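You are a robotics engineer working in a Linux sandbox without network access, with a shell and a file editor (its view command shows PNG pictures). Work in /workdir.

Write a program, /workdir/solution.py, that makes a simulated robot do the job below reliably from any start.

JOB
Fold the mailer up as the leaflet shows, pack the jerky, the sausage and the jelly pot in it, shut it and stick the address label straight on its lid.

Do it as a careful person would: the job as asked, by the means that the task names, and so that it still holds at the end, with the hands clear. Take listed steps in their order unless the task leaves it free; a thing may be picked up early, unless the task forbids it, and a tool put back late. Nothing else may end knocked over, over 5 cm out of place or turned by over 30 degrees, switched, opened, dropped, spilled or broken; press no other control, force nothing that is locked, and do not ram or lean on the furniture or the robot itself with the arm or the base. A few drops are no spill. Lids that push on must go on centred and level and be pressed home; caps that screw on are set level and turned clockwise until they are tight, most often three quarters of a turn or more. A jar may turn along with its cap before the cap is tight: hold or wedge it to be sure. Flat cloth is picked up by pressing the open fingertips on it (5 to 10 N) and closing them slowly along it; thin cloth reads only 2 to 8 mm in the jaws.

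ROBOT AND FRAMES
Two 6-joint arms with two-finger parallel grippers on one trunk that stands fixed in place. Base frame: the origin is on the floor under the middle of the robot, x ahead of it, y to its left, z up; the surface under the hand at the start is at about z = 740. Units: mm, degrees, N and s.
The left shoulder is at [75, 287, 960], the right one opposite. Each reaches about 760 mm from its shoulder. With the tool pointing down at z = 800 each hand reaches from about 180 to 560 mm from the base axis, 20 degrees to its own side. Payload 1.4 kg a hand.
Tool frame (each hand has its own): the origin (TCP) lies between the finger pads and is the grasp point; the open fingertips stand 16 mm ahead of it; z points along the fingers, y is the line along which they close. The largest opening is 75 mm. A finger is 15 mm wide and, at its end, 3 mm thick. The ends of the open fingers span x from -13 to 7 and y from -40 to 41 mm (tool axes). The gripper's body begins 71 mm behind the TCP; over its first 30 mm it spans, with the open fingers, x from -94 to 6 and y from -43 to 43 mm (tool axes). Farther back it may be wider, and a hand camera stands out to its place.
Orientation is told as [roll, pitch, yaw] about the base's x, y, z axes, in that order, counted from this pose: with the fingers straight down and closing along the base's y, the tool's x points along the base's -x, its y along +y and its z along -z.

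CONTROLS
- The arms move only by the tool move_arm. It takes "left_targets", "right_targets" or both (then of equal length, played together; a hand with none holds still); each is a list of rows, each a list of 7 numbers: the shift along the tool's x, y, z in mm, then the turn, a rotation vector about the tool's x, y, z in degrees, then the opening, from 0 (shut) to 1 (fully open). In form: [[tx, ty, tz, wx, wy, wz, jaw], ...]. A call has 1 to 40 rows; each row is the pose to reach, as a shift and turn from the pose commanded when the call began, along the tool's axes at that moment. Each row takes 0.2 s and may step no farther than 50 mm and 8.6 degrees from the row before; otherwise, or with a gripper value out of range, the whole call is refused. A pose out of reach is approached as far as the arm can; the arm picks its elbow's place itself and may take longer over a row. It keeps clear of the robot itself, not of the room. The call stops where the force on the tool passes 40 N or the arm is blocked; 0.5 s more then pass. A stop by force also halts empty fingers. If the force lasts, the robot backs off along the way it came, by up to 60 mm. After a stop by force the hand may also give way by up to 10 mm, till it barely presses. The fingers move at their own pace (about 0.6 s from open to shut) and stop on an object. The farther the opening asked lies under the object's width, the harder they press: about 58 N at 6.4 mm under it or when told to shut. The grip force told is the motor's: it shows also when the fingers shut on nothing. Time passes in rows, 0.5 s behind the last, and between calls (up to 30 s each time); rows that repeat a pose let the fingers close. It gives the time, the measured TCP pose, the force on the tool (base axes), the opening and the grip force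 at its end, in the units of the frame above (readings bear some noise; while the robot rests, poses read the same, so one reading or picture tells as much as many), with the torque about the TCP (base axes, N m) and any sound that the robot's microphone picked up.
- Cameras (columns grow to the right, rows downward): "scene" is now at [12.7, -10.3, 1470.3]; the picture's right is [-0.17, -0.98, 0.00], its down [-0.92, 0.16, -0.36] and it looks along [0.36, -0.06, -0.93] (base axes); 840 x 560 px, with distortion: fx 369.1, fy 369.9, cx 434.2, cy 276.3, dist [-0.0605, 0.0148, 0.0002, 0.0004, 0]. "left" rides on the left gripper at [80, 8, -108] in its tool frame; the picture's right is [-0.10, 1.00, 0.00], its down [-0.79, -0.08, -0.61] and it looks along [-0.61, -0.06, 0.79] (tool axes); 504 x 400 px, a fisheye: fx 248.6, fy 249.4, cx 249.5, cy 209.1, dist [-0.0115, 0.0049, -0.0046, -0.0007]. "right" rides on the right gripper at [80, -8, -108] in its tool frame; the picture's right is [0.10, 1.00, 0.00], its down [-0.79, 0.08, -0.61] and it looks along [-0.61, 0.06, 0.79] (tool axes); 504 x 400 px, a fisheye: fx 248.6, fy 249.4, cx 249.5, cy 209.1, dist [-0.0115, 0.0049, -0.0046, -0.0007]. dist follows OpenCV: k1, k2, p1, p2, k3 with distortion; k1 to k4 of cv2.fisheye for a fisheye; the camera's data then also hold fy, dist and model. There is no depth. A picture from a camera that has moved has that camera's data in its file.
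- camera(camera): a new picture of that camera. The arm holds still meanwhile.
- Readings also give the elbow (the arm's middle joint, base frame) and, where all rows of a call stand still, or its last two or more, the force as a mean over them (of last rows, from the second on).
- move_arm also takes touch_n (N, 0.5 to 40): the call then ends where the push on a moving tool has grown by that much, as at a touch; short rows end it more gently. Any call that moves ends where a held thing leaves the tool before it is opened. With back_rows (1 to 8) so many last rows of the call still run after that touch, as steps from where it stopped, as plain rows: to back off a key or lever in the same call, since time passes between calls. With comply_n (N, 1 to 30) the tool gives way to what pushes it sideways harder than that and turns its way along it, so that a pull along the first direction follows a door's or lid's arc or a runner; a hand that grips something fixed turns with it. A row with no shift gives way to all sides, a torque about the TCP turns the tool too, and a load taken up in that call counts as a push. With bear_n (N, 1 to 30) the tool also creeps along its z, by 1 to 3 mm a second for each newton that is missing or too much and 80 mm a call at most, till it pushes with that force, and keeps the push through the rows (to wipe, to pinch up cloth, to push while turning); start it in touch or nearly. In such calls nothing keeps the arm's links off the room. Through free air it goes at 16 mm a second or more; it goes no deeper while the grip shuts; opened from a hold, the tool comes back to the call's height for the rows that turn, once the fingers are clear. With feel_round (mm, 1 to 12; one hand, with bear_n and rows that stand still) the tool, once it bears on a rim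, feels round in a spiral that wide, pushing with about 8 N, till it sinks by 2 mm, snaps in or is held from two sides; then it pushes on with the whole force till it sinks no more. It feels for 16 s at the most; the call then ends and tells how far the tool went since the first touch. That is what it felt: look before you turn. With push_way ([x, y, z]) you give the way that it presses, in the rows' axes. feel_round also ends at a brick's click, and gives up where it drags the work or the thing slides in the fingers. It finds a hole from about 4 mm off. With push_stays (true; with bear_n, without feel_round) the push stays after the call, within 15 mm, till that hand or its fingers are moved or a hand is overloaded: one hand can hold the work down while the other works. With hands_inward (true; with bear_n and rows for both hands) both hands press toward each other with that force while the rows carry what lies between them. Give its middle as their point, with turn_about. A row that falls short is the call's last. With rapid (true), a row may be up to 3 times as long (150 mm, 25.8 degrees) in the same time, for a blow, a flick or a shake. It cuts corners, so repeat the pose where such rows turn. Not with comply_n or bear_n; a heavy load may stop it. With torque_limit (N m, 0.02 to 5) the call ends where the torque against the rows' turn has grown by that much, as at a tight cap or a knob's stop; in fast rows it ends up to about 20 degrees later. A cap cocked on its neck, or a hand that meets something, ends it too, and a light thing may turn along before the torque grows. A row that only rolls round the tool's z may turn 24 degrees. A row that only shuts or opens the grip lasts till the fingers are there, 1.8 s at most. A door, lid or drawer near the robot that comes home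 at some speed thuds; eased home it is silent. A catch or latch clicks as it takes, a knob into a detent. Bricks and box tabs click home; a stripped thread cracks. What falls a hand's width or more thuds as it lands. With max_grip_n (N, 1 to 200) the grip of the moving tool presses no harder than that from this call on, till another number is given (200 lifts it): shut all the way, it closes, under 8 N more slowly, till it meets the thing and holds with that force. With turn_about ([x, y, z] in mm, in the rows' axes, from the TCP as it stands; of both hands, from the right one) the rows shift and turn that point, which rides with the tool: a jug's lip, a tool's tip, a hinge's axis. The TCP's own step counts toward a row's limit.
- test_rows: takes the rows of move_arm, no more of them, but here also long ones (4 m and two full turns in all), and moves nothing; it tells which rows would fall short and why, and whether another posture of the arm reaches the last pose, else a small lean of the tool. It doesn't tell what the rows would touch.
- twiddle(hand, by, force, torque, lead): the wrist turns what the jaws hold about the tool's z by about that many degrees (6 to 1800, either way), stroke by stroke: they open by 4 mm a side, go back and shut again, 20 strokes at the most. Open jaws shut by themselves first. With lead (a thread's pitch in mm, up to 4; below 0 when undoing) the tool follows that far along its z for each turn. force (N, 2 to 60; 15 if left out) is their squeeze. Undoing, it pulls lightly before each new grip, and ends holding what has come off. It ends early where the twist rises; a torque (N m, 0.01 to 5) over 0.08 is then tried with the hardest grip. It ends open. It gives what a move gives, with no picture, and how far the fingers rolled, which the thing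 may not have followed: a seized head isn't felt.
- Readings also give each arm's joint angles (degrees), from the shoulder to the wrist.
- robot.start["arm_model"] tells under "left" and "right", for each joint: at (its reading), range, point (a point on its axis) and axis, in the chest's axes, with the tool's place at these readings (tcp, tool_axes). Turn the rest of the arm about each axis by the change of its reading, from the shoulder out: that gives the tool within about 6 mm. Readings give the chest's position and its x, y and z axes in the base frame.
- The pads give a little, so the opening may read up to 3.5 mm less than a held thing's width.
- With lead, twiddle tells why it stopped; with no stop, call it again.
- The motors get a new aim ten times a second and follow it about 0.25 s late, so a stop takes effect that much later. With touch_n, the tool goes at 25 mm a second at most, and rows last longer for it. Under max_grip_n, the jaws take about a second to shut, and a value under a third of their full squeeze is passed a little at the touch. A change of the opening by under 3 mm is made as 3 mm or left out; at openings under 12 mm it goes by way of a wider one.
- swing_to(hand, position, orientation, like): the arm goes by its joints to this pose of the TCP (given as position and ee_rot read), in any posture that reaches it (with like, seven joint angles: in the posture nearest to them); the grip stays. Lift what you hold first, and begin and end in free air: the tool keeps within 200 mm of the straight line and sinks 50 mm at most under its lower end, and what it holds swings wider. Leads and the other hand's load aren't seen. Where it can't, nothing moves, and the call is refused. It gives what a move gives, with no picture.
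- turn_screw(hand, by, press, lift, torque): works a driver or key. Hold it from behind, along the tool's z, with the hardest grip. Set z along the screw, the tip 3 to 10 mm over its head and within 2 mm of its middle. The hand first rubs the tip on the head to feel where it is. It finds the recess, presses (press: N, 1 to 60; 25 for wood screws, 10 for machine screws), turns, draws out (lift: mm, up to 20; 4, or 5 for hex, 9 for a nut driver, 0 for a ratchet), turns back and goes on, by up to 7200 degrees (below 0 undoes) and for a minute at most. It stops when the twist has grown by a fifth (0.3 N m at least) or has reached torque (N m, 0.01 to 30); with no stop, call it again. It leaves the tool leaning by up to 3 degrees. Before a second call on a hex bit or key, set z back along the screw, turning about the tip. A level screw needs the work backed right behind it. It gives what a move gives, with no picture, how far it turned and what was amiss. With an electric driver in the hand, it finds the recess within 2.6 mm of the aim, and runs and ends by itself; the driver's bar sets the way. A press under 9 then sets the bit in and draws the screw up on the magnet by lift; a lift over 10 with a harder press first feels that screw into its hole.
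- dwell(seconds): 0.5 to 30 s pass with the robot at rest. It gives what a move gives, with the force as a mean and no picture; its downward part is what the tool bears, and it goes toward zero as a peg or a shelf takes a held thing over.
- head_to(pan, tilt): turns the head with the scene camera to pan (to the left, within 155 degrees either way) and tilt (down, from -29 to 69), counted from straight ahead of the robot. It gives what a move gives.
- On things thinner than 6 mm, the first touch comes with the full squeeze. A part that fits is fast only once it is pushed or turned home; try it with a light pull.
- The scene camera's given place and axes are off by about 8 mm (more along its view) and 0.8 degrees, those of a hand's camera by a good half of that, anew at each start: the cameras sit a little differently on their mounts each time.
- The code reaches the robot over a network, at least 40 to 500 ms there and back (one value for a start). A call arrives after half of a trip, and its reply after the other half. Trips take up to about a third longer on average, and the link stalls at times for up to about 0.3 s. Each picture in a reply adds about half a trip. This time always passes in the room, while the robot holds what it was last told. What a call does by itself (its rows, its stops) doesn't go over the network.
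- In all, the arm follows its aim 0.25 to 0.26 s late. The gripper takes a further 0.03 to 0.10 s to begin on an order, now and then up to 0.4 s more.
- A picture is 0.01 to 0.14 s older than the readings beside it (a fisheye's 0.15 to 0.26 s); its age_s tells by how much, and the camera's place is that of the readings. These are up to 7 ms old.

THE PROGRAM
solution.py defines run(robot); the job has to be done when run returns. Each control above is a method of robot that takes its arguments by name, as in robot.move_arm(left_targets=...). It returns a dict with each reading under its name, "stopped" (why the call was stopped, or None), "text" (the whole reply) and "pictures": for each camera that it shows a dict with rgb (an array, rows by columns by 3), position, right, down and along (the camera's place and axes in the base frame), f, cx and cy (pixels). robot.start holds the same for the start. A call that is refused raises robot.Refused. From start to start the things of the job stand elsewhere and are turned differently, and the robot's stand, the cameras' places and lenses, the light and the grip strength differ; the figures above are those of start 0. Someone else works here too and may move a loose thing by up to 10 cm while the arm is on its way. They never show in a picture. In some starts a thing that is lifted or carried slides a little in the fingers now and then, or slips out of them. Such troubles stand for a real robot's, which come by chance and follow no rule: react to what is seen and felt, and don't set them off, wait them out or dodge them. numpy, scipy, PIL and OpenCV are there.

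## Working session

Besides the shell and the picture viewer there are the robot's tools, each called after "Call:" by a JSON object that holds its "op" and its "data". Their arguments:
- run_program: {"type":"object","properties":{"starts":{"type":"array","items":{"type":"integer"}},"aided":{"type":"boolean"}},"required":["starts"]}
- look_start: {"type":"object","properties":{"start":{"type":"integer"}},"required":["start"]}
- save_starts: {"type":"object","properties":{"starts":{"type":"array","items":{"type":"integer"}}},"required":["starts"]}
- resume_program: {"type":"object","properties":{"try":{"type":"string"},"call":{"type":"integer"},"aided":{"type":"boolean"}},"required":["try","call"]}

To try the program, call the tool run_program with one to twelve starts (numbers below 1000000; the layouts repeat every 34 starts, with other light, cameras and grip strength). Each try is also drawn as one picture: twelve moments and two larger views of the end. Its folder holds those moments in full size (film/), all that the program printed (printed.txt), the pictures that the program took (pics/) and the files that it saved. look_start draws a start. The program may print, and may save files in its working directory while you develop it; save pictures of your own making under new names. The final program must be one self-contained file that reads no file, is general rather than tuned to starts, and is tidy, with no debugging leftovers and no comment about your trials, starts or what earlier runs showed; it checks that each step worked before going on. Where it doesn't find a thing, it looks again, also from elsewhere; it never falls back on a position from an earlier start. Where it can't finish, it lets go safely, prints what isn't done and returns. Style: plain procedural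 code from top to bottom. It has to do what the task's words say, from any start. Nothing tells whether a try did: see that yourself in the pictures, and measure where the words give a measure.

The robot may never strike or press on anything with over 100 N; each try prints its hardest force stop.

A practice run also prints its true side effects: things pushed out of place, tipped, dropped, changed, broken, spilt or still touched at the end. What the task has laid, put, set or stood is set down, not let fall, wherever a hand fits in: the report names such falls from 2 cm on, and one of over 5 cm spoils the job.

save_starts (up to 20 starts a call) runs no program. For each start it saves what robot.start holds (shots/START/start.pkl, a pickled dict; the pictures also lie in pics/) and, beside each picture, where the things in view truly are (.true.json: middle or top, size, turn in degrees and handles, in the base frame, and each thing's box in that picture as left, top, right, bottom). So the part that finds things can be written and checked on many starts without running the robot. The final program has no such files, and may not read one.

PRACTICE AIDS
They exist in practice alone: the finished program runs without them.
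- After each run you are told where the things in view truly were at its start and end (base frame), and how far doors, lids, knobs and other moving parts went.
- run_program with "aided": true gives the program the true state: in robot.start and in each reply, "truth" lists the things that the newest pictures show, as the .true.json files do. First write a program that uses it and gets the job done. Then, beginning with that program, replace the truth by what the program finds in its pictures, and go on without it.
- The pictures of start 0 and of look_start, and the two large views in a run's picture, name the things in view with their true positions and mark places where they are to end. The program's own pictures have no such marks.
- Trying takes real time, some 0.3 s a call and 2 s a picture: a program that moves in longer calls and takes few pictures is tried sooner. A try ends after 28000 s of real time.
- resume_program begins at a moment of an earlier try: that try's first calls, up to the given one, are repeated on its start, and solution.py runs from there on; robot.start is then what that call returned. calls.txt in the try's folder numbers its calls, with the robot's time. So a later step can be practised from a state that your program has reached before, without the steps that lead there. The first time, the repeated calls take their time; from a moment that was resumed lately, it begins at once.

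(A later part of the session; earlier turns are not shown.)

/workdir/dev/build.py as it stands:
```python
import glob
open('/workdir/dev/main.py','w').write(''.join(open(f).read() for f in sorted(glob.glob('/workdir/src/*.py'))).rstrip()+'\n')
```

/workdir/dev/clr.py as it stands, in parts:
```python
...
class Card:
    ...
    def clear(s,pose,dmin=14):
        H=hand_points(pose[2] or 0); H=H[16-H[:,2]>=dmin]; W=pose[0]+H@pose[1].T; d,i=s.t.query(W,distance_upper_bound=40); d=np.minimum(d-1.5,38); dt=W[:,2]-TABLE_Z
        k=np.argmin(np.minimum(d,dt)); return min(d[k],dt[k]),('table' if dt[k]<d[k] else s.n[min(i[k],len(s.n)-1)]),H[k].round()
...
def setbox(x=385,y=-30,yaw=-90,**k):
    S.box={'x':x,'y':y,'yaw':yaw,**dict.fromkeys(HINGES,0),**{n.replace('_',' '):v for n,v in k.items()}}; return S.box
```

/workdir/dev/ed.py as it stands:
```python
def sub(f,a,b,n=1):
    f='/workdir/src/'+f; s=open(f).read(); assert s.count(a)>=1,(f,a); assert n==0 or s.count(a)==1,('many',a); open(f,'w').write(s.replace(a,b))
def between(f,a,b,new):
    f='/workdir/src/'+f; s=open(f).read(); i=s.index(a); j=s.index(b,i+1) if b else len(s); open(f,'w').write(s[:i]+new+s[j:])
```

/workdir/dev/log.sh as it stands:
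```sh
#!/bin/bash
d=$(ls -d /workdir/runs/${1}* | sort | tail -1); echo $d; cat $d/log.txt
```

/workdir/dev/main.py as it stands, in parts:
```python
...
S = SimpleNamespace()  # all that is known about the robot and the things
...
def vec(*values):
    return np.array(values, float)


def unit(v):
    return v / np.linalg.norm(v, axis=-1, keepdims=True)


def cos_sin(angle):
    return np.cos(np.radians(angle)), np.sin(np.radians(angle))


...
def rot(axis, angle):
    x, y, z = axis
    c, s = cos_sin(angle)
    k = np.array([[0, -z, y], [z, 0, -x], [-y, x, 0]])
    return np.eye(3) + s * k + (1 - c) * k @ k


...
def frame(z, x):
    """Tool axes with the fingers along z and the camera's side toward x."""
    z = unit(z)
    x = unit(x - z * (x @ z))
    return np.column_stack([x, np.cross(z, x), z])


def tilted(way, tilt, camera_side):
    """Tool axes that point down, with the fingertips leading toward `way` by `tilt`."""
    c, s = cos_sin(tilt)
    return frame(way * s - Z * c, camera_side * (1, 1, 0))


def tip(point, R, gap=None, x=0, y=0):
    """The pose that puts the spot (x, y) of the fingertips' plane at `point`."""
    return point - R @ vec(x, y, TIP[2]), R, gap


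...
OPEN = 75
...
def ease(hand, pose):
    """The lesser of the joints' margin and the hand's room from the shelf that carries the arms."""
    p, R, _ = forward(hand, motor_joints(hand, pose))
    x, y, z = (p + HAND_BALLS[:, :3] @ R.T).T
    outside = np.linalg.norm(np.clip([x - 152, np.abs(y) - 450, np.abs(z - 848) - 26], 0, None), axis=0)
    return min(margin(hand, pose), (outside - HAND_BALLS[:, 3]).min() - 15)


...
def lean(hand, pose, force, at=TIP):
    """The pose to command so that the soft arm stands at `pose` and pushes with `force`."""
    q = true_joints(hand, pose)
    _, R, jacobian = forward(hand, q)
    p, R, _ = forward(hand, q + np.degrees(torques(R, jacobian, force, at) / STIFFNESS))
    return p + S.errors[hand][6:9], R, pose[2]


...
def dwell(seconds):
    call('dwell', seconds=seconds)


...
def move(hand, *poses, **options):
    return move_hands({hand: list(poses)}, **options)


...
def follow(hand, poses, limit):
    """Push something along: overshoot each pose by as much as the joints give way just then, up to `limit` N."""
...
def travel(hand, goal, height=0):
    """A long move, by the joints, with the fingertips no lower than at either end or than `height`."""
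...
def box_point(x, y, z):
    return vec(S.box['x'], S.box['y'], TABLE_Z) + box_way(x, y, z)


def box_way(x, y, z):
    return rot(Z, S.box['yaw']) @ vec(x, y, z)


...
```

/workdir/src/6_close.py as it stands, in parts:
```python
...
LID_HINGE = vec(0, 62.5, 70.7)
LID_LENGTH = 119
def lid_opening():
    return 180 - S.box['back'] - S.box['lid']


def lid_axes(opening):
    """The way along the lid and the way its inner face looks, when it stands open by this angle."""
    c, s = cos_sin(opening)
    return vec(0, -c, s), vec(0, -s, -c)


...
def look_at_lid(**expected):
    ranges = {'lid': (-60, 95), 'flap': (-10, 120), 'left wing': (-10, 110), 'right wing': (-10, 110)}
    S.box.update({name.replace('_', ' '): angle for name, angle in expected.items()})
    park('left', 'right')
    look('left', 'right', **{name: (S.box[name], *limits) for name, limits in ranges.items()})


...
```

```bash
cd /workdir/dev; ./log.sh 101 | cut -c1-170; cut -c1-130 t39.out | tail -40
```

```text
/workdir/runs/101_start1
  714 enter_wings:1744 lid=-6 lw=104 rw=104 l[-77 55 142]g50 r[ 77 54 142]g50
  716 enter_wings:1749 M436,-32,0 y-93 t0 lw=107 rw=106 l[-86 -5 96]g28 r[86 -4 95]g29
  717 enter_wings:1750 lw=105 rw=104 
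  718 enter_wings:1751 lw=88 rw=88 l[-159  11 143]g60 r[160 12 143]g60
  719 look_at_lid:1652 B=91 lid=39 l[-378 -100 222]g74
  725 LOOK look_at_lid:1653 d0.000 2.3s err -8.8,-2.0,0.6 B=88/91 lid=43/39 lw=78/88
  726 tuck_flap:1774  l[ -7 -29 197]g74
  727 tuck_flap:1775  l[ -6 -27 165]g74
  728 tuck_flap:1776 lid=41 tf=85 l[ -6 -19 130]g75
  729 tuck_flap:1777 M445,-33,0 y-94 t0 lid=60 tf=95 l[ -7 -23 106]g54
  730 tuck_flap:1778 lid=74 tf=86 l[ -5 -34 83]g57
  731 tuck_flap:1779 tf=60 l[ -5 -43 88]g72
  732 tuck_flap:1780 F=91 lid=87 tf=48 l[ -5 -48 68]g72
  733 tuck_flap:1781 tf=47 
  734 tuck_flap:1782 lid=63 tf=50 l[ -5 -41 193]g72
  735 look_at_lid:1652  l[-379 -91 224]g75
  736 look_at_lid:1652  r[319 -64 224]g75
  741 LOOK look_at_lid:1653 d0.000 2.3s err -8.3,-1.8,0.8 F=88/91 lid=68/63 tf=46/50 lw=115/89 rw=114/89
0 | 1s | sausa [240. 272.]->[281. 398.] s0 t0 | jerky [406. 179.]->[411. 476.] s300 t0 | jelly [378. 363.]->[216. 515.] s30 t0
1 | 1s | sausa [308. 225.]->[294. 385.] s0 t0 | jerky [589. 204.]->[554. 359.] s30 t20 | jelly [452. 274.]->[450. 463.] s30 t0
2 | 2s | sausa [290. 355.]->[294. 385.] s135 t0 | jelly [540. 296.]->[476. 476.] s0 t0 | DRAG jerky [579.  72.] | jerky [540. 142.
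3 | 1s | sausa [257.  82.]->[294. 385.] s105 t10 | jerky [511. 150.]->[593. 333.] s15 t20 | jelly [482. 385.]->[515. 463.] s0 t0
4 | 1s | sausa [457. 437.]->[463. 515.] s315 t0 | jerky [301. 339.]->[255. 489.] s30 t0 | jelly [333. 439.]->[333. 593.] s0 t0
5 | 1s | sausa [351. 306.]->[294. 385.] s165 t0 | jerky [456. 217.]->[346. 528.] s30 t0 | jelly [439. 452.]->[463. 476.] s0 t0
6 | 1s | sausa [450. 289.]->[450. 476.] s15 t0 | jerky [618. 131.]->[580. 385.] s345 t40 | jelly [629. 286.]->[320. 450.] s-30 t30
7 | 1s | sausa [542. 278.]->[489. 463.] s300 t10 | jerky [254. 141.]->[294. 359.] s120 t10 | jelly [378. 250.]->[346. 476.] s30 t0
8 | 1s | sausa [376. 201.]->[294. 385.] s60 t0 | jerky [559. 327.]->[476. 476.] s0 t10 | jelly [389. 345.]->[359. 515.] s0 t0
9 | 1s | sausa [387. 369.]->[411. 593.] s15 t0 | DRAG jerky [211. 412.] | jerky [287. 387.]->[242. 463.] s15 t0
10 | 1s | sausa [306. 380.]->[268. 450.] s330 t0 | jerky [505. 297.]->[437. 554.] s45 t0 | jelly [280. 260.]->[229. 567.] s60 t0
11 | 1s | jerky [409. 426.]->[307. 463.] s0 t0 | jelly [386. 315.]->[333. 593.] s30 t0
12 | 1s | sausa [517. 198.]->[476. 476.] s45 t10 | jerky [659. 124.]->[320. 476.] s45 t50 | jelly [395. 390.]->[567. 346.] s-30 t0
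13 | 1s | sausa [398. 418.]->[398. 476.] s285 t0 | jerky [528. 283.]->[255. 463.] s15 t0 | jelly [302. 336.]->[281. 346.] s0 t0
14 | 1s | sausa [345. 378.]->[281. 424.] s105 t0 | jerky [534. 262.]->[476. 502.] s60 t10
15 | 1s | sausa [433. 234.]->[294. 398.] s15 t0 | jerky [534. 369.]->[476. 476.] s45 t10 | jelly [373. 348.]->[359. 515.] s0 t0
16 | 1s | sausa [378. 249.]->[411. 476.] s75 t0 | jelly [588. 184.]->[567. 424.] s0 t20
17 | 1s | sausa [371. 314.]->[346. 476.] s60 t0 | jerky [565. 290.]->[476. 502.] s120 t20 | jelly [398. 399.]->[320. 580.] s30 t0
18 | 52s | sausa [359. 225.]->[294. 385.] s150 t0 | jerky [521. 199.]->[554. 359.] s75 t10 | jelly [469.  82.]->[658. 320.] s120 t
19 | 1s | sausa [497. 127.]->[489. 463.] s345 t10 | jerky [367. 378.]->[294. 372.] s165 t0 | jelly [233. 139.]->[554. 333.] s30 t0
20 | 1s | sausa [326. 347.]->[294. 385.] s0 t0 | jerky [577. 229.]->[476. 489.] s315 t20 | jelly [466. 384.]->[359. 528.] s0 t0
21 | 1s | sausa [371. 245.]->[268. 424.] s0 t0 | jerky [461. 417.]->[463. 476.] s255 t0 | jelly [353. 379.]->[567. 346.] s-30 t0
22 | 2s | sausa [394. 423.]->[398. 476.] s285 t0 | jelly [535. 221.]->[567. 346.] s30 t20 | DRAG jerky [688. 123.] | DRAG jerky [6
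23 | 1s | sausa [413. 354.]->[333. 502.] s30 t0 | jerky [650. 417.]->[554. 359.] s30 t40
24 | 2s | sausa [339. 181.]->[294. 385.] s90 t0 | jerky [488. 208.]->[580. 333.] s15 t20 | jelly [477.  85.]->[541. 450.] s30 t0
25 | 7s | sausa [317. 194.]->[294. 385.] s60 t0 | jerky [567. 161.]->[632. 398.] s330 t50 | jerky [632. 398.]->[632. 398.] s0 t50 
26 | 1s | sausa [341. 436.]->[307. 437.] s60 t0 | jerky [477. 198.]->[476. 489.] s0 t0 | jelly [367. 264.]->[372. 567.] s30 t0
27 | 1s | sausa [388. 385.]->[359. 476.] s285 t0 | jerky [581. 316.]->[424. 580.] s15 t20 | jelly [456. 392.]->[281. 554.] s30 t0
28 | 1s | sausa [377. 320.]->[307. 437.] s105 t0 | jerky [257. 279.]->[463. 489.] s120 t0 | jelly [552. 299.]->[567. 346.] s150 t0
29 | 1s | sausa [537. 462.]->[450. 541.] s330 t20 | jerky [549. 353.]->[307. 554.] s45 t10
30 | 1s | sausa [525. 344.]->[476. 476.] s315 t10 | jelly [234. 243.]->[242. 541.] s60 t0
31 | 1s | sausa [473. 377.]->[398. 606.] s45 t0 | jerky [498. 506.]->[528. 554.] s285 t20 | jelly [412. 509.]->[359. 684.] s0 t0
32 | 1s | sausa [556. 266.]->[463. 515.] s105 t10 | jerky [381. 434.]->[346. 476.] s75 t0 | jelly [275. 242.]->[294. 346.] s30 t0
33 | 1s | jerky [435. 460.]->[437. 489.] s45 t0
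```

```bash
cd /workdir/dev
cat > t42.py <<'E'
from clr import *
shut=dict(front=90,back=90,lid=45,flap=90,left_wing=88,right_wing=88)
for s in('left','right'):
    for p in('outer','top','inner','front_ear','back_ear'): shut[f'{s}_{p}']=90
def stop(tilt,back,x,y,z=0):
    R=rot(box_way(1,0,0),back)@tilted(box_way(-1,0,0),tilt,box_way(0,-1,0))
    return tip(box_point(x,y,z),R,0,x=7)
for tilt,back in((35,0),(45,0),(35,10),(35,20),(40,20),(40,30),(30,30)):
    o=[]
    for bx,by in((410,-30),(440,-30),(465,-30),(440,44),(465,44)):
        setbox(bx,by,-93,**shut); o.append(round(min(ease('right',stop(tilt,back,92,y,z)) for y,z in((70,0),(85,10),(85,60)))))
    c=Card(S.box); print(tilt,back,o,[(y,round(c.clear(stop(tilt,back,92,y,1),0)[0],1),c.clear(stop(tilt,back,92,y,1),0)[1],round(c.clear(stop(tilt,back,92,y,1),14)[0],1)) for y in(66,72)])
E
python t42.py; grep -h "== 1[345]\|LOOK look_at_lid" ../runs/099_start{1,2,13,22,25}/log.txt | grep -A1 "== 13" | head -0; for s in 1 2 13 22 25; do grep "^== 1[0-5]\| M[0-9]" ../runs/099_start$s/log.txt | sed -n '/== 10/,/== 15/p' | grep -o "== [0-9]*\|M[0-9-]*,[0-9-]*" | tr '\n' ' '; echo; done
```

```text
35 0 [30, 14, -8, 9, -26] [(66, np.float64(-0.7), 'table', np.float64(0.3)), (72, np.float64(-0.7), 'table', np.float64(6.2))]
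45 0 [33, 18, 0, 17, -2] [(66, np.float64(-1.1), 'table', np.float64(0.6)), (72, np.float64(-1.1), 'table', np.float64(6.5))]
35 10 [46, 34, 22, 30, 17] [(66, np.float64(-1.1), np.str_('right outer'), np.float64(-1.1)), (72, np.float64(-0.7), 'table', np.float64(1.5))]
35 20 [58, 49, 40, 45, 35] [(66, np.float64(-0.7), np.str_('right back ear'), np.float64(-0.7)), (72, np.float64(-0.6), 'table', np.float64(-0.5))]
40 20 [52, 50, 40, 46, 37] [(66, np.float64(-0.8), 'table', np.float64(-0.3)), (72, np.float64(-0.8), 'table', np.float64(-0.3))]
40 30 [54, 54, 54, 58, 50] [(66, np.float64(-0.9), np.str_('right back ear'), np.float64(-0.9)), (72, np.float64(-0.7), 'table', np.float64(-0.2))]
30 30 [58, 62, 54, 56, 48] [(66, np.float64(-0.8), np.str_('right outer'), np.float64(-0.8)), (72, np.float64(-0.7), np.str_('right outer'), np.float64(-0.7))]
== 10 M410,-27 == 11 == 12 == 13 M412,-28 M414,-29 == 14 M419,-26 M423,-28 M439,-31 M439,-32 == 15 
== 10 M396,-35 == 11 == 12 == 13 M398,-37 M401,-37 == 14 M406,-36 M410,-37 M425,-42 M424,-42 == 15 
== 10 M409,-21 == 11 M408,-22 == 12 == 13 M411,-24 M413,-23 M415,-24 == 14 M423,-22 M427,-22 M431,-25 M431,-27 == 15 
== 10 M382,-26 M386,-26 == 11 M385,-28 == 12 == 13 M388,-29 == 14 M393,-29 M397,-30 M405,-33 M405,-34 == 15 
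== 10 M392,-37 == 11 M390,-36 == 12 == 13 M388,-36 M390,-35 == 14 M395,-34 M400,-35 M426,-41 == 15 
```

```bash
cd /workdir/dev; python - <<'E'
from ed import *
between('6_close.py','def over_flap','def raise_lid','''def behind_corner(x, y, z, push=0, down=0):
    R = rot(box_way(1, 0, 0), 10) @ tilted(box_way(-1, 0, 0), 40, box_way(0, -1, 0))
    return lean('right', tip(box_point(x, y, z), R, 0, x=7), box_way(0, -push, -down))


def over_flap(opening, fold, slope=None, gap=None, on_lid=False, down=0, up=0):
    """The left jaws astride the ridge of lid and flap: on both, or with this slope and gap on one of them."""
    (along, inward), (flap_along, flap_inward) = lid_axes(opening), lid_axes(opening - fold)
    front = LID_HINGE + LID_LENGTH * along + 48 * flap_along - 2 * flap_inward
    back = LID_HINGE + (LID_LENGTH - 48) * along - 2 * inward
    across, gap = (vec(0, *cos_sin(slope)), gap) if gap else (unit(back - front), np.linalg.norm(back - front))
    middle = back - across * gap / 2 if on_lid else front + across * gap / 2
    R = frame(box_way(.45, across[2], -across[1]), box_way(-1, 0, 0))
    return lean('left', tip(box_point(*(middle + vec(50, 0, up))), R, gap, x=6), -down * Z)


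def tuck_flap():
    """Squeeze the flap in so that it clears the front wall, and press the lid home.

    The right fingertips stand on the table behind the mailer, which would else be shoved away.
    """
    travel('right', behind_corner(120, 90, 110))
    move('right', behind_corner(90, 85, 12), step=20)
    move('right', behind_corner(90, 66, 6, 1), behind_corner(90, 66, 0, 1, 7), step=5)
    opening, fold = lid_opening(), S.box['flap']
    slope, low = 50 - opening, max(40, opening - 8)
    travel('left', over_flap(opening, fold - 10, slope, OPEN, up=30), 210)
    move('left', over_flap(opening, fold - 10, slope, OPEN), step=10)
    follow('left', [*(over_flap(opening, bend, slope, OPEN) for bend in np.linspace(fold + 5, 94, 4)),
                    *(over_flap(*angles) for angles in np.linspace((opening, 100), (low, 118), 4)),
                    *(over_flap(angle, 118) for angle in np.arange(low - 3, 30, -3)), over_flap(26, 113)], 6)
    move('left', over_flap(23, 105, 22, 60, True, 3.5), over_flap(20, 100, 12, 72, True, 3.5), step=6)
    move('left', *(over_flap(0, 90, 12, 72, True, force) for force in (4, 10)), step=8)
    dwell(10)
    move('left', *(over_flap(0, 90, 12, 72, True, up=height) for height in (10, 130)), step=20)
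    move('right', behind_corner(92, 72, 8), behind_corner(120, 90, 110), step=15)
    look_at_lid(lid=90, flap=89, left_wing=89, right_wing=89)


''')
E
python build.py
```

```text
(no output)
```

Call:
{"op": "resume_program", "data": {"try": "099_start1", "call": 711, "aided": true}}

```text
start 1: the program ran to its end; ended at 1326 s after 43 calls; force stops 0; side effects: none; picture: runs/102_start1/film.png
truly, at the start (base frame, mm): mailer middle [407.0, -67.0, 741.0], turned -122.0 degrees; jerky middle [589.0, 204.0, 750.0], turned -125.0 degrees; mailer inside top [410.0, -69.0, 743.0], turned -122.0 degrees; sausage middle [308.0, 225.0, 758.0], turned 81.0 degrees; jelly pot middle [452.0, 274.0, 759.0], turned -110.0 degrees; address label middle [477.0, -474.0, 815.0], turned -83.0 degrees; mailer right front ear middle [260.0, -122.0, 741.0], turned to -0.0 degrees (shut 90.0, open 0.0); mailer right outer wall middle [335.0, -181.0, 741.0], turned to 0.0 degrees (shut 90.0, open 0.0); mailer front wall middle [326.0, -16.0, 741.0], turned to 0.0 degrees (shut 90.0, open 0.0); mailer right wall top middle [315.0, -213.0, 741.0], turned to 0.0 degrees (shut 90.0, open 0.0); mailer right inner wall middle [295.0, -245.0, 741.0], turned to 0.0 degrees (shut 90.0, open 0.0); mailer right back ear middle [421.0, -223.0, 741.0], turned to 0.0 degrees (shut 90.0, open 0.0); mailer back wall middle [488.0, -118.0, 741.0], turned to -0.0 degrees (shut 90.0, open 0.0); mailer left front ear middle [394.0, 90.0, 741.0], turned to -0.0 degrees (shut 90.0, open 0.0); mailer left outer wall middle [479.0, 48.0, 741.0], turned to 0.0 degrees (shut 90.0, open 0.0); mailer right lid wing middle [507.0, -266.0, 741.0], turned to 0.0 degrees (shut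 90.0, open 0.0)
truly, at the end (base frame, mm): mailer middle [435.0, -31.0, 741.0], turned -94.0 degrees; jelly pot middle [422.0, -35.0, 782.0], turned -103.0 degrees; address label middle [477.0, -474.0, 815.0], turned -83.0 degrees; label feeder middle [517.0, -470.0, 777.0], turned -83.0 degrees; mailer right wall top middle [428.0, -128.0, 810.0], turned to 90.5 degrees (shut 90.0, open 0.0); mailer right lid wing middle [423.0, -120.0, 815.0], turned to 88.6 degrees (shut 90.0, open 0.0); mailer right outer wall middle [428.0, -132.0, 776.0], turned to 89.6 degrees (shut 90.0, open 0.0); mailer right inner wall middle [428.0, -125.0, 776.0], turned to 88.9 degrees (shut 90.0, open 0.0); mailer left wall top middle [441.0, 67.0, 810.0], turned to 91.0 degrees (shut 90.0, open 0.0); mailer left lid wing middle [435.0, 59.0, 815.0], turned to 88.6 degrees (shut 90.0, open 0.0); mailer tuck flap middle [363.0, -26.0, 848.0], turned to 60.3 degrees (shut 90.0, open 0.0); mailer lid middle [441.0, -31.0, 838.0], turned to 61.6 degrees (shut 90.0, open 0.0); mailer left outer wall middle [441.0, 70.0, 776.0], turned to 89.6 degrees (shut 90.0, open 0.0); mailer left inner wall middle [441.0, 63.0, 776.0], turned to 88.4 degrees (shut 90.0, open 0.0); mailer front wall middle [374.0, -27.0, 776.0], turned to 90.9 degrees (shut 90.0, open 0.0)
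truly, parts that move: mailer right front ear turns from 90 (shut) to 0 (open) degrees: -0 at the start, -0 to -0 on the way, -0 at the end; mailer right outer wall turns from 90 (shut) to 0 (open) degrees: 0 at the start, 0 to 89.6 on the way, 89.6 at the end; mailer front wall turns from 90 (shut) to 0 (open) degrees: 0 at the start, 0 to 90.9 on the way, 90.9 at the end; mailer right wall top turns from 90 (shut) to 0 (open) degrees: 0 at the start, 0 to 90.6 on the way, 90.5 at the end; mailer right inner wall turns from 90 (shut) to 0 (open) degrees: 0 at the start, 0 to 88.9 on the way, 88.9 at the end; mailer right back ear turns from 90 (shut) to 0 (open) degrees: 0 at the start, 0 to 0 on the way, 0 at the end; mailer back wall turns from 90 (shut) to 0 (open) degrees: -0 at the start, -0 to 91.1 on the way, 91.1 at the end; mailer left front ear turns from 90 (shut) to 0 (open) degrees: -0 at the start, -0 to -0 on the way, -0 at the end
checkpoint 1.2 15 711
15@711 real 174s
```

```bash
cd /workdir/dev; ./log.sh 102 | cut -c1-170 | tail -n +7
```

```text
  726 tuck_flap:1776  r[122 98 114]g0
  727 tuck_flap:1777  r[90 95 17]g0
  728 tuck_flap:1778  r[92 68 -1]g0
  729 tuck_flap:1781  l[ 54 -27 199]g75
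  730 tuck_flap:1782  l[ 55 -27 167]g75
  731 tuck_flap:1783 tf=63 l[ 55 -26 159]g75
  732 tuck_flap:1783 tf=72 l[ 54 -25 149]g75
  733 tuck_flap:1783 tf=77 l[ 55 -23 144]g75
  734 tuck_flap:1783 lid=40 tf=91 l[ 55 -17 130]g75
  735 tuck_flap:1783 tf=97 l[ 56 -16 128]g65
  736 tuck_flap:1783 lid=46 tf=109 l[ 56 -13 121]g61
  737 tuck_flap:1783 lid=49 l[ 55 -18 118]g57
  738 tuck_flap:1783 lid=53 tf=112 l[ 55 -20 112]g53
  739 tuck_flap:1783 lid=55 tf=116 l[ 55 -18 109]g53
  740 tuck_flap:1783 tf=120 l[ 56 -18 104]g53
  741 tuck_flap:1783  l[ 56 -18 103]g53
  742 tuck_flap:1783 lid=58 l[ 57 -21 96]g56
  743 tuck_flap:1786 lid=60 tf=94 l[ 58 -33 96]g72
  744 tuck_flap:1787 F=90 lid=85 tf=59 l[ 57 -43 69]g72
  746 tuck_flap:1789 lid=62 tf=60 l[ 54 -43 193]g72
  747 tuck_flap:1790  r[119 94 106]g0
  748 look_at_lid:1652  l[-382 -92 223]g75
  749 look_at_lid:1652  r[318 -62 225]g75
  754 LOOK look_at_lid:1653 d0.000 2.4s err -9.4,-2.3,1.3 lid=67/62 tf=59/60 lw=111/89 rw=110/89
```

```bash
cd /workdir/dev; python - <<'E'
from ed import *
sub('6_close.py',""", over_flap(26, 113)], 6)
    move('left', over_flap(23, 105, 22, 60, True, 3.5), over_flap(20, 100, 12, 72, True, 3.5), step=6)
    move('left', *(over_flap(0, 90, 12, 72, True, force) for force in (4, 10)), step=8)
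""",""",
                    *(over_flap(angle, 0, slope, gap, True) for angle, slope, gap in (
                        (28, 28, 54), (26, 26, 54), (24, 22, 54), (22, 18, 54), (20, 14, 55), (17, 12, 62), (14, 12, 72)))], 8)
    move('left', *(over_flap(0, 0, 12, 72, True, force) for force in (5, 10)), step=8)
""")
sub('6_close.py',"over_flap(0, 90, 12, 72, True, up=height)","over_flap(0, 0, 12, 72, True, up=height)")
E
python build.py
```

```text
(no output)
```

Call:
{"op": "resume_program", "data": {"try": "099_start1", "call": 711, "aided": true}}

```text
start 1: the program ran to its end; ended at 1327 s after 48 calls; force stops 0; side effects: none; picture: runs/103_start1/film.png
truly, at the start (base frame, mm): mailer middle [407.0, -67.0, 741.0], turned -122.0 degrees; jerky middle [589.0, 204.0, 750.0], turned -125.0 degrees; mailer inside top [410.0, -69.0, 743.0], turned -122.0 degrees; sausage middle [308.0, 225.0, 758.0], turned 81.0 degrees; jelly pot middle [452.0, 274.0, 759.0], turned -110.0 degrees; address label middle [477.0, -474.0, 815.0], turned -83.0 degrees; mailer right front ear middle [260.0, -122.0, 741.0], turned to -0.0 degrees (shut 90.0, open 0.0); mailer right outer wall middle [335.0, -181.0, 741.0], turned to 0.0 degrees (shut 90.0, open 0.0); mailer front wall middle [326.0, -16.0, 741.0], turned to 0.0 degrees (shut 90.0, open 0.0); mailer right wall top middle [315.0, -213.0, 741.0], turned to 0.0 degrees (shut 90.0, open 0.0); mailer right inner wall middle [295.0, -245.0, 741.0], turned to 0.0 degrees (shut 90.0, open 0.0); mailer right back ear middle [421.0, -223.0, 741.0], turned to 0.0 degrees (shut 90.0, open 0.0); mailer back wall middle [488.0, -118.0, 741.0], turned to -0.0 degrees (shut 90.0, open 0.0); mailer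 left front ear middle [394.0, 90.0, 741.0], turned to -0.0 degrees (shut 90.0, open 0.0); mailer left outer wall middle [479.0, 48.0, 741.0], turned to 0.0 degrees (shut 90.0, open 0.0); mailer right lid wing middle [507.0, -266.0, 741.0], turned to 0.0 degrees (shut 90.0, open 0.0)
truly, at the end (base frame, mm): address label middle [477.0, -474.0, 815.0], turned -83.0 degrees; label feeder middle [517.0, -470.0, 777.0], turned -83.0 degrees; mailer right wall top middle [428.0, -128.0, 810.0], turned to 90.6 degrees (shut 90.0, open 0.0); mailer right outer wall middle [427.0, -132.0, 776.0], turned to 89.6 degrees (shut 90.0, open 0.0); mailer right inner wall middle [428.0, -124.0, 776.0], turned to 88.8 degrees (shut 90.0, open 0.0); mailer left wall top middle [440.0, 67.0, 810.0], turned to 91.0 degrees (shut 90.0, open 0.0); mailer left outer wall middle [441.0, 70.0, 776.0], turned to 89.6 degrees (shut 90.0, open 0.0); mailer left inner wall middle [440.0, 63.0, 776.0], turned to 88.4 degrees (shut 90.0, open 0.0); mailer lid middle [434.0, -31.0, 808.0], turned to 91.1 degrees (shut 90.0, open 0.0); mailer front wall middle [372.0, -27.0, 776.0], turned to 89.2 degrees (shut 90.0, open 0.0); mailer back wall middle [495.0, -35.0, 776.0], turned to 91.1 degrees (shut 90.0, open 0.0)
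truly, parts that move: mailer right front ear turns from 90 (shut) to 0 (open) degrees: -0 at the start, -0 to -0 on the way, -0 at the end; mailer right outer wall turns from 90 (shut) to 0 (open) degrees: 0 at the start, 0 to 89.6 on the way, 89.6 at the end; mailer front wall turns from 90 (shut) to 0 (open) degrees: 0 at the start, 0 to 89.4 on the way, 89.2 at the end; mailer right wall top turns from 90 (shut) to 0 (open) degrees: 0 at the start, 0 to 90.6 on the way, 90.6 at the end; mailer right inner wall turns from 90 (shut) to 0 (open) degrees: 0 at the start, 0 to 88.8 on the way, 88.8 at the end; mailer right back ear turns from 90 (shut) to 0 (open) degrees: 0 at the start, 0 to 0 on the way, 0 at the end; mailer back wall turns from 90 (shut) to 0 (open) degrees: -0 at the start, -0 to 91.1 on the way, 91.1 at the end; mailer left front ear turns from 90 (shut) to 0 (open) degrees: -0 at the start, -0 to -0 on the way, -0 at the end
checkpoint 0.0 15 711
15@711 real 186s
```

```bash
cd /workdir/dev; ./log.sh 103 | cut -c1-170 | tail -n +14
```

```text
  732 tuck_flap:1783 tf=70 l[ 55 -25 151]g75
  733 tuck_flap:1783 tf=79 l[ 55 -23 142]g75
  734 tuck_flap:1783 lid=42 tf=91 l[ 55 -19 126]g75
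  735 tuck_flap:1783 tf=96 l[ 55 -17 127]g65
  736 tuck_flap:1783 lid=48 tf=105 l[ 56 -15 121]g62
  737 tuck_flap:1783 lid=51 tf=107 l[ 55 -19 116]g57
  738 tuck_flap:1783 lid=55 tf=114 l[ 55 -19 110]g53
  739 tuck_flap:1783 tf=118 l[ 56 -17 109]g53
  740 tuck_flap:1783 tf=120 l[ 57 -18 104]g53
  741 tuck_flap:1783  l[ 57 -18 103]g53
  742 tuck_flap:1783  l[ 58 -19 101]g53
  743 tuck_flap:1783  l[ 58 -20 100]g53
  744 tuck_flap:1783 tf=119 l[ 59 -22 101]g53
  745 tuck_flap:1783 lid=57 tf=116 l[ 60 -26 101]g53
  746 tuck_flap:1783 lid=65 tf=108 l[ 59 -30 95]g53
  747 tuck_flap:1783 lid=72 tf=103 l[ 57 -35 87]g62
  748 tuck_flap:1783 lid=75 tf=101 l[ 55 -40 83]g72
  749 tuck_flap:1788 lid=91 tf=88 l[ 55 -44 63]g72
  751 tuck_flap:1790  l[ 53 -43 193]g72
  752 tuck_flap:1791  r[120 95 106]g0
  753 look_at_lid:1652  l[-382 -92 224]g75
  754 look_at_lid:1652  r[318 -64 224]g75
  759 LOOK look_at_lid:1653 d0.000 2.2s err -8.0,-2.2,0.9 lid=101/91 tf=108/88 lw=66/89
```

```bash
cd /workdir; ls; ls dev | head -100; cat dev/stub.py; wc -l src/*.py
```

```text
dev
pics
runs
shots
solution.py
src
start0
__pycache__
a.png
act.py
avg.png
b.png
build.py
cal17.pkl
cal22.pkl
cal4.pkl
ck
ck2
clr.py
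e1.py
ed.py
flat.py
geo.py
harness.py
kin.py
lay.py
layouts.pkl
lib.py
lk.py
log.sh
m0.png
m12.png
m24.png
main.py
mont.py
peel.py
reach30.pkl
rect.py
stub.py
t1.py
t10.py
t11.py
t12.py
t13.py
t14.py
t15.py
t16.py
t17.py
t18.py
t19.py
t2.py
t20.py
t21.py
t22.py
t23.py
t24.py
t25.py
t3.py
t30.py
t31.py
t32.py
t33.py
t34.py
t35.py
t36.py
t37.py
t38.py
t39.out
t39.py
t4.py
t40.py
t41.py
t42.py
t5.py
t6.py
t7.py
t8.py
t9.py
v.py
import sys; sys.path.insert(0,'/workdir/dev')
from harness import *
from harness import drive
def run(robot): drive(robot)
  336 src/1_core.py
  522 src/2_vision.py
  314 src/3_room.py
  395 src/4_fold.py
   61 src/5_pack.py
  199 src/6_close.py
  184 src/7_label.py
   51 src/9_run.py
 2062 total
```

```bash
cd /workdir; cat src/6_close.py
```

```text
# ---------------------------------------------------------------- shutting the lid

LID_HINGE = vec(0, 62.5, 70.7)
LID_LENGTH = 119


def lid_opening():
    return 180 - S.box['back'] - S.box['lid']


def lid_axes(opening):
    """The way along the lid and the way its inner face looks, when it stands open by this angle."""
    c, s = cos_sin(opening)
    return vec(0, -c, s), vec(0, -s, -c)


def both_hands(pose, stages, **options):
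    move_hands({hand: [pose(hand, *stage) for stage in stages] for hand in SIDE}, **options)


def look_at_lid(**expected):
    ranges = {'lid': (-60, 95), 'flap': (-10, 120), 'left wing': (-10, 110), 'right wing': (-10, 110)}
    S.box.update({name.replace('_', ' '): angle for name, angle in expected.items()})
    park('left', 'right')
    look('left', 'right', **{name: (S.box[name], *limits) for name, limits in ranges.items()})


def pinching_wing(hand, opening, fold, gap, back=0):
    """Jaws on both faces of a wing that is folded by this angle."""
    s = -SIDE[hand]
    c, n = cos_sin(fold)
    along, inward = lid_axes(opening)
    point = LID_HINGE + 90 * s * X + 72 * along + 36 * (c * s * X + n * inward)
    along, inward = lid_axes(min(opening, 102 - gap / 15))
    out = c * s * X + n * inward
    z = -unit(along + out)
    return tip(box_point(*(point - back * z)), frame(box_way(*z), box_way(*out)), gap)


def crease_wings():
    """Bend the wings past square, one at a time, as the hands would meet between them."""
    for _ in range(4):
        opening, folds = lid_opening(), {hand: S.box[hand + ' wing'] for hand in SIDE}
        if min(folds.values()) > 50:
            return
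        for hand in SIDE:
            travel(hand, pinching_wing(hand, opening, folds[hand], OPEN, 55))
        move_hands({hand: [pinching_wing(hand, opening, folds[hand], OPEN)] for hand in SIDE}, step=15)
        move_hands({hand: [pinching_wing(hand, opening / 2 + 51, folds[hand], 40), pinching_wing(hand, 102, folds[hand], 8)]
                    for hand in SIDE}, step=10)
        move_hands({hand: [(None, None, 0)] for hand in SIDE}, max_grip_n=30)
        move_hands({hand: [pinching_wing(hand, 102, fold, 0) for fold in np.linspace(folds[hand], 88, 4)] for hand in SIDE},
                   step=10, turn=6)
        for first in SIDE:
            move_hands({hand: [pinching_wing(hand, 102, 118 if hand == first else 66, 0)] for hand in SIDE}, step=10, turn=6)
            dwell(2)
        both_hands(pinching_wing, [(102, 64, 0)], step=15)
        move_hands({hand: [(None, None, 40)] for hand in SIDE}, max_grip_n=200)
        both_hands(pinching_wing, [(102, 64, 40, 55)], step=15)
        both_hands(lambda hand: (box_point(-230 * SIDE[hand], 0, 210), None, None), [()])
        look_at_lid(left_wing=63, right_wing=63)
    raise Failure('the wings of the lid could not be folded in')


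def pinching_flap(opening, fold, slope, gap, back=0):
    """The left jaws on both faces of the tuck flap; `slope` is theirs, counted like the lid's opening."""
    z = -.866 * lid_axes(slope)[0] + .5 * X
    point = LID_HINGE - 15 * X + LID_LENGTH * lid_axes(opening)[0] + 30 * lid_axes(opening - fold)[0]
    return tip(box_point(*(point - back * z)), frame(box_way(*z), box_way(-1, 0, 0)), gap)


def bend_flap():
    """Pinch the tuck flap, stand the lid up by it and bend it past square."""
    opening, fold = lid_opening(), S.box['flap']
    slope = min(70, opening - fold)
    travel('left', pinching_flap(min(opening, 105), fold, min(50, slope), OPEN, 50))
    move('left', pinching_flap(opening, fold, slope, OPEN, 50), pinching_flap(opening, fold, slope, OPEN), step=15)
    if opening < 95:
        move('left', *(pinching_flap(angle, fold, angle - fold, 20) for angle in np.linspace(opening, 105, 4)), step=10)
    else:
        move('left', pinching_flap(opening / 2 + 55, fold / 2 + 10, slope / 2 + 40, 40), pinching_flap(110, 25, 80, 8), step=10)
    jaws('left', 0, 30)
    move('left', pinching_flap(110, 50, 50, 0), pinching_flap(113, 80, 25, 0), pinching_flap(122, 110, 6, 0), step=10, turn=6)
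    dwell(5)
    move('left', pinching_flap(116, 65, 50, 0), step=15)
    jaws('left', 40)
    move('left', pinching_flap(116, 65, 50, 40, 60), (box_point(-230, -40, 230), None, None), step=15)
    look_at_lid(lid=-10, flap=62)


def crease_flap():
    for _ in range(4):
        bend_flap()
        if S.box['flap'] > 42:
            return
    raise Failure('the tuck flap could not be folded in')


def steering_wing(hand, opening, fold, reach, gap, force=0, drag=0, off=0, up=0):
    """One open finger presses a wing inward, `reach` from its hinge, while the other drives the lid."""
    s = -SIDE[hand]
    (c, n), (along, inward) = cos_sin(fold), lid_axes(opening)
    out, push = c * s * X + n * inward, c * inward - n * s * X
    R = rot(box_way(1, 0, 0), np.interp(opening, (30, 100), (38, 5))) @ rot(Z, 16 * s) @ \
        tilted(box_way(-s, 0, 0), 32, box_way(-s, 0, 0))
    point = LID_HINGE + s * (90 + off) * X + np.interp(opening, (40, 80), (80, 68)) * along + reach * out - 2 * push + up * Z
    pose = tip(box_point(*point), R, gap, x=6, y=np.sign(R[:, 1] @ box_way(*inward)) * (gap / 2 + 1.5))
    return lean(hand, pose, box_way(*(force * push + drag * inward)))


def enter_wings():
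    """Lower the lid with the wings held in, so far that they stay caught between the side walls."""
    opening = max(lid_opening(), 78)
    for hand in SIDE:
        travel(hand, steering_wing(hand, opening, 62, 46, 70, off=70))
    both_hands(steering_wing, [(opening, 62, 46, 70, 0, 0, 10), (opening - 2, 75, 46, 68, 1),
                               (opening - 6, 90, 45, 58, 1.5), (opening - 8, 104, 43, 50, 2)], step=10)
    both_hands(steering_wing, [stage for stage in (
        (90, 104, 42, 48, 2, .4), (75, 103, 40, 46, 2, .7), (60, 103, 38, 44, 2, 1), (48, 102, 36, 42, 1.8, 1),
        (32, 96, 34, 42, 1.5, 1.2)) if stage[0] < opening - 8], step=10)
    both_hands(steering_wing, [(24, 91, 24, 28, .5, 1.8)], step=8)
    dwell(4)
    both_hands(steering_wing, [(36, 88, 26, 40), (46, 88, 34, 60, 0, 0, 25), (46, 88, 34, 60, 0, 0, 70, 30)], step=10)
    look_at_lid(lid=40, left_wing=88, right_wing=88)


def behind_corner(x, y, z, push=0, down=0):
    R = rot(box_way(1, 0, 0), 10) @ tilted(box_way(-1, 0, 0), 40, box_way(0, -1, 0))
    return lean('right', tip(box_point(x, y, z), R, 0, x=7), box_way(0, -push, -down))


def over_flap(opening, fold, slope=None, gap=None, on_lid=False, down=0, up=0):
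    """The left jaws astride the ridge of lid and flap: on both, or with this slope and gap on one of them."""
    (along, inward), (flap_along, flap_inward) = lid_axes(opening), lid_axes(opening - fold)
    front = LID_HINGE + LID_LENGTH * along + 48 * flap_along - 2 * flap_inward
    back = LID_HINGE + (LID_LENGTH - 48) * along - 2 * inward
    across, gap = (vec(0, *cos_sin(slope)), gap) if gap else (unit(back - front), np.linalg.norm(back - front))
    middle = back - across * gap / 2 if on_lid else front + across * gap / 2
    R = frame(box_way(.45, across[2], -across[1]), box_way(-1, 0, 0))
    return lean('left', tip(box_point(*(middle + vec(50, 0, up))), R, gap, x=6), -down * Z)


def tuck_flap():
    """Squeeze the flap in so that it clears the front wall, and press the lid home.

    The right fingertips stand on the table behind the mailer, which would else be shoved away.
    """
    travel('right', behind_corner(120, 90, 110))
    move('right', behind_corner(90, 85, 12), step=20)
    move('right', behind_corner(90, 66, 6, 1), behind_corner(90, 66, 0, 1, 7), step=5)
    opening, fold = lid_opening(), S.box['flap']
    slope, low = 50 - opening, max(40, opening - 8)
    travel('left', over_flap(opening, fold - 10, slope, OPEN, up=30), 210)
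    move('left', over_flap(opening, fold - 10, slope, OPEN), step=10)
    follow('left', [*(over_flap(opening, bend, slope, OPEN) for bend in np.linspace(fold + 5, 94, 4)),
                    *(over_flap(*angles) for angles in np.linspace((opening, 100), (low, 118), 4)),
                    *(over_flap(angle, 118) for angle in np.arange(low - 3, 30, -3)),
                    *(over_flap(angle, 0, slope, gap, True) for angle, slope, gap in (
                        (28, 28, 54), (26, 26, 54), (24, 22, 54), (22, 18, 54), (20, 14, 55), (17, 12, 62), (14, 12, 72)))], 8)
    move('left', *(over_flap(0, 0, 12, 72, True, force) for force in (5, 10)), step=8)
    dwell(10)
    move('left', *(over_flap(0, 0, 12, 72, True, up=height) for height in (10, 130)), step=20)
    move('right', behind_corner(92, 72, 8), behind_corner(120, 90, 110), step=15)
    look_at_lid(lid=90, flap=89, left_wing=89, right_wing=89)


def raise_lid(opening):
    """Lift the lid by a fingertip under its flap."""
    R = tilted(box_way(1, 0, 0), 65, box_way(0, -1, 0))

    def under(angle, aside=0, force=0, down=0):
        point = LID_HINGE + LID_LENGTH * lid_axes(angle)[0] + 48 * lid_axes(angle - S.box['flap'])[0]
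        return lean('left', tip(box_point(*(point - vec(64 + aside, 0, down))), R, 0), force * Z)

    start = lid_opening()
    travel('left', under(start, 90, down=28), 130)
    move('left', under(start, down=28), *(under(angle, force=1.5) for angle in np.linspace(start, opening, 5)), step=10)
    dwell(3)
    move('left', under(opening - 20, down=15), under(opening - 20, 90, down=15), step=15)
    look_at_lid(lid=100 - opening)


def shut_lid():
    for _ in range(10):
        opening = lid_opening()
        if opening < 8 and S.box['flap'] > 75:
            S.fixed.update({'back': 90, 'lid': 91, 'flap': 89, 'left wing': 89, 'right wing': 89})
            return S.box.update(S.fixed)
        if opening < 38:
            raise_lid(52)
        elif opening < 63:
            tuck_flap()
        elif opening < 85:  # a wing rests on a side wall
            bend_flap()
        else:
            enter_wings()
    raise Failure('the lid could not be shut')
```

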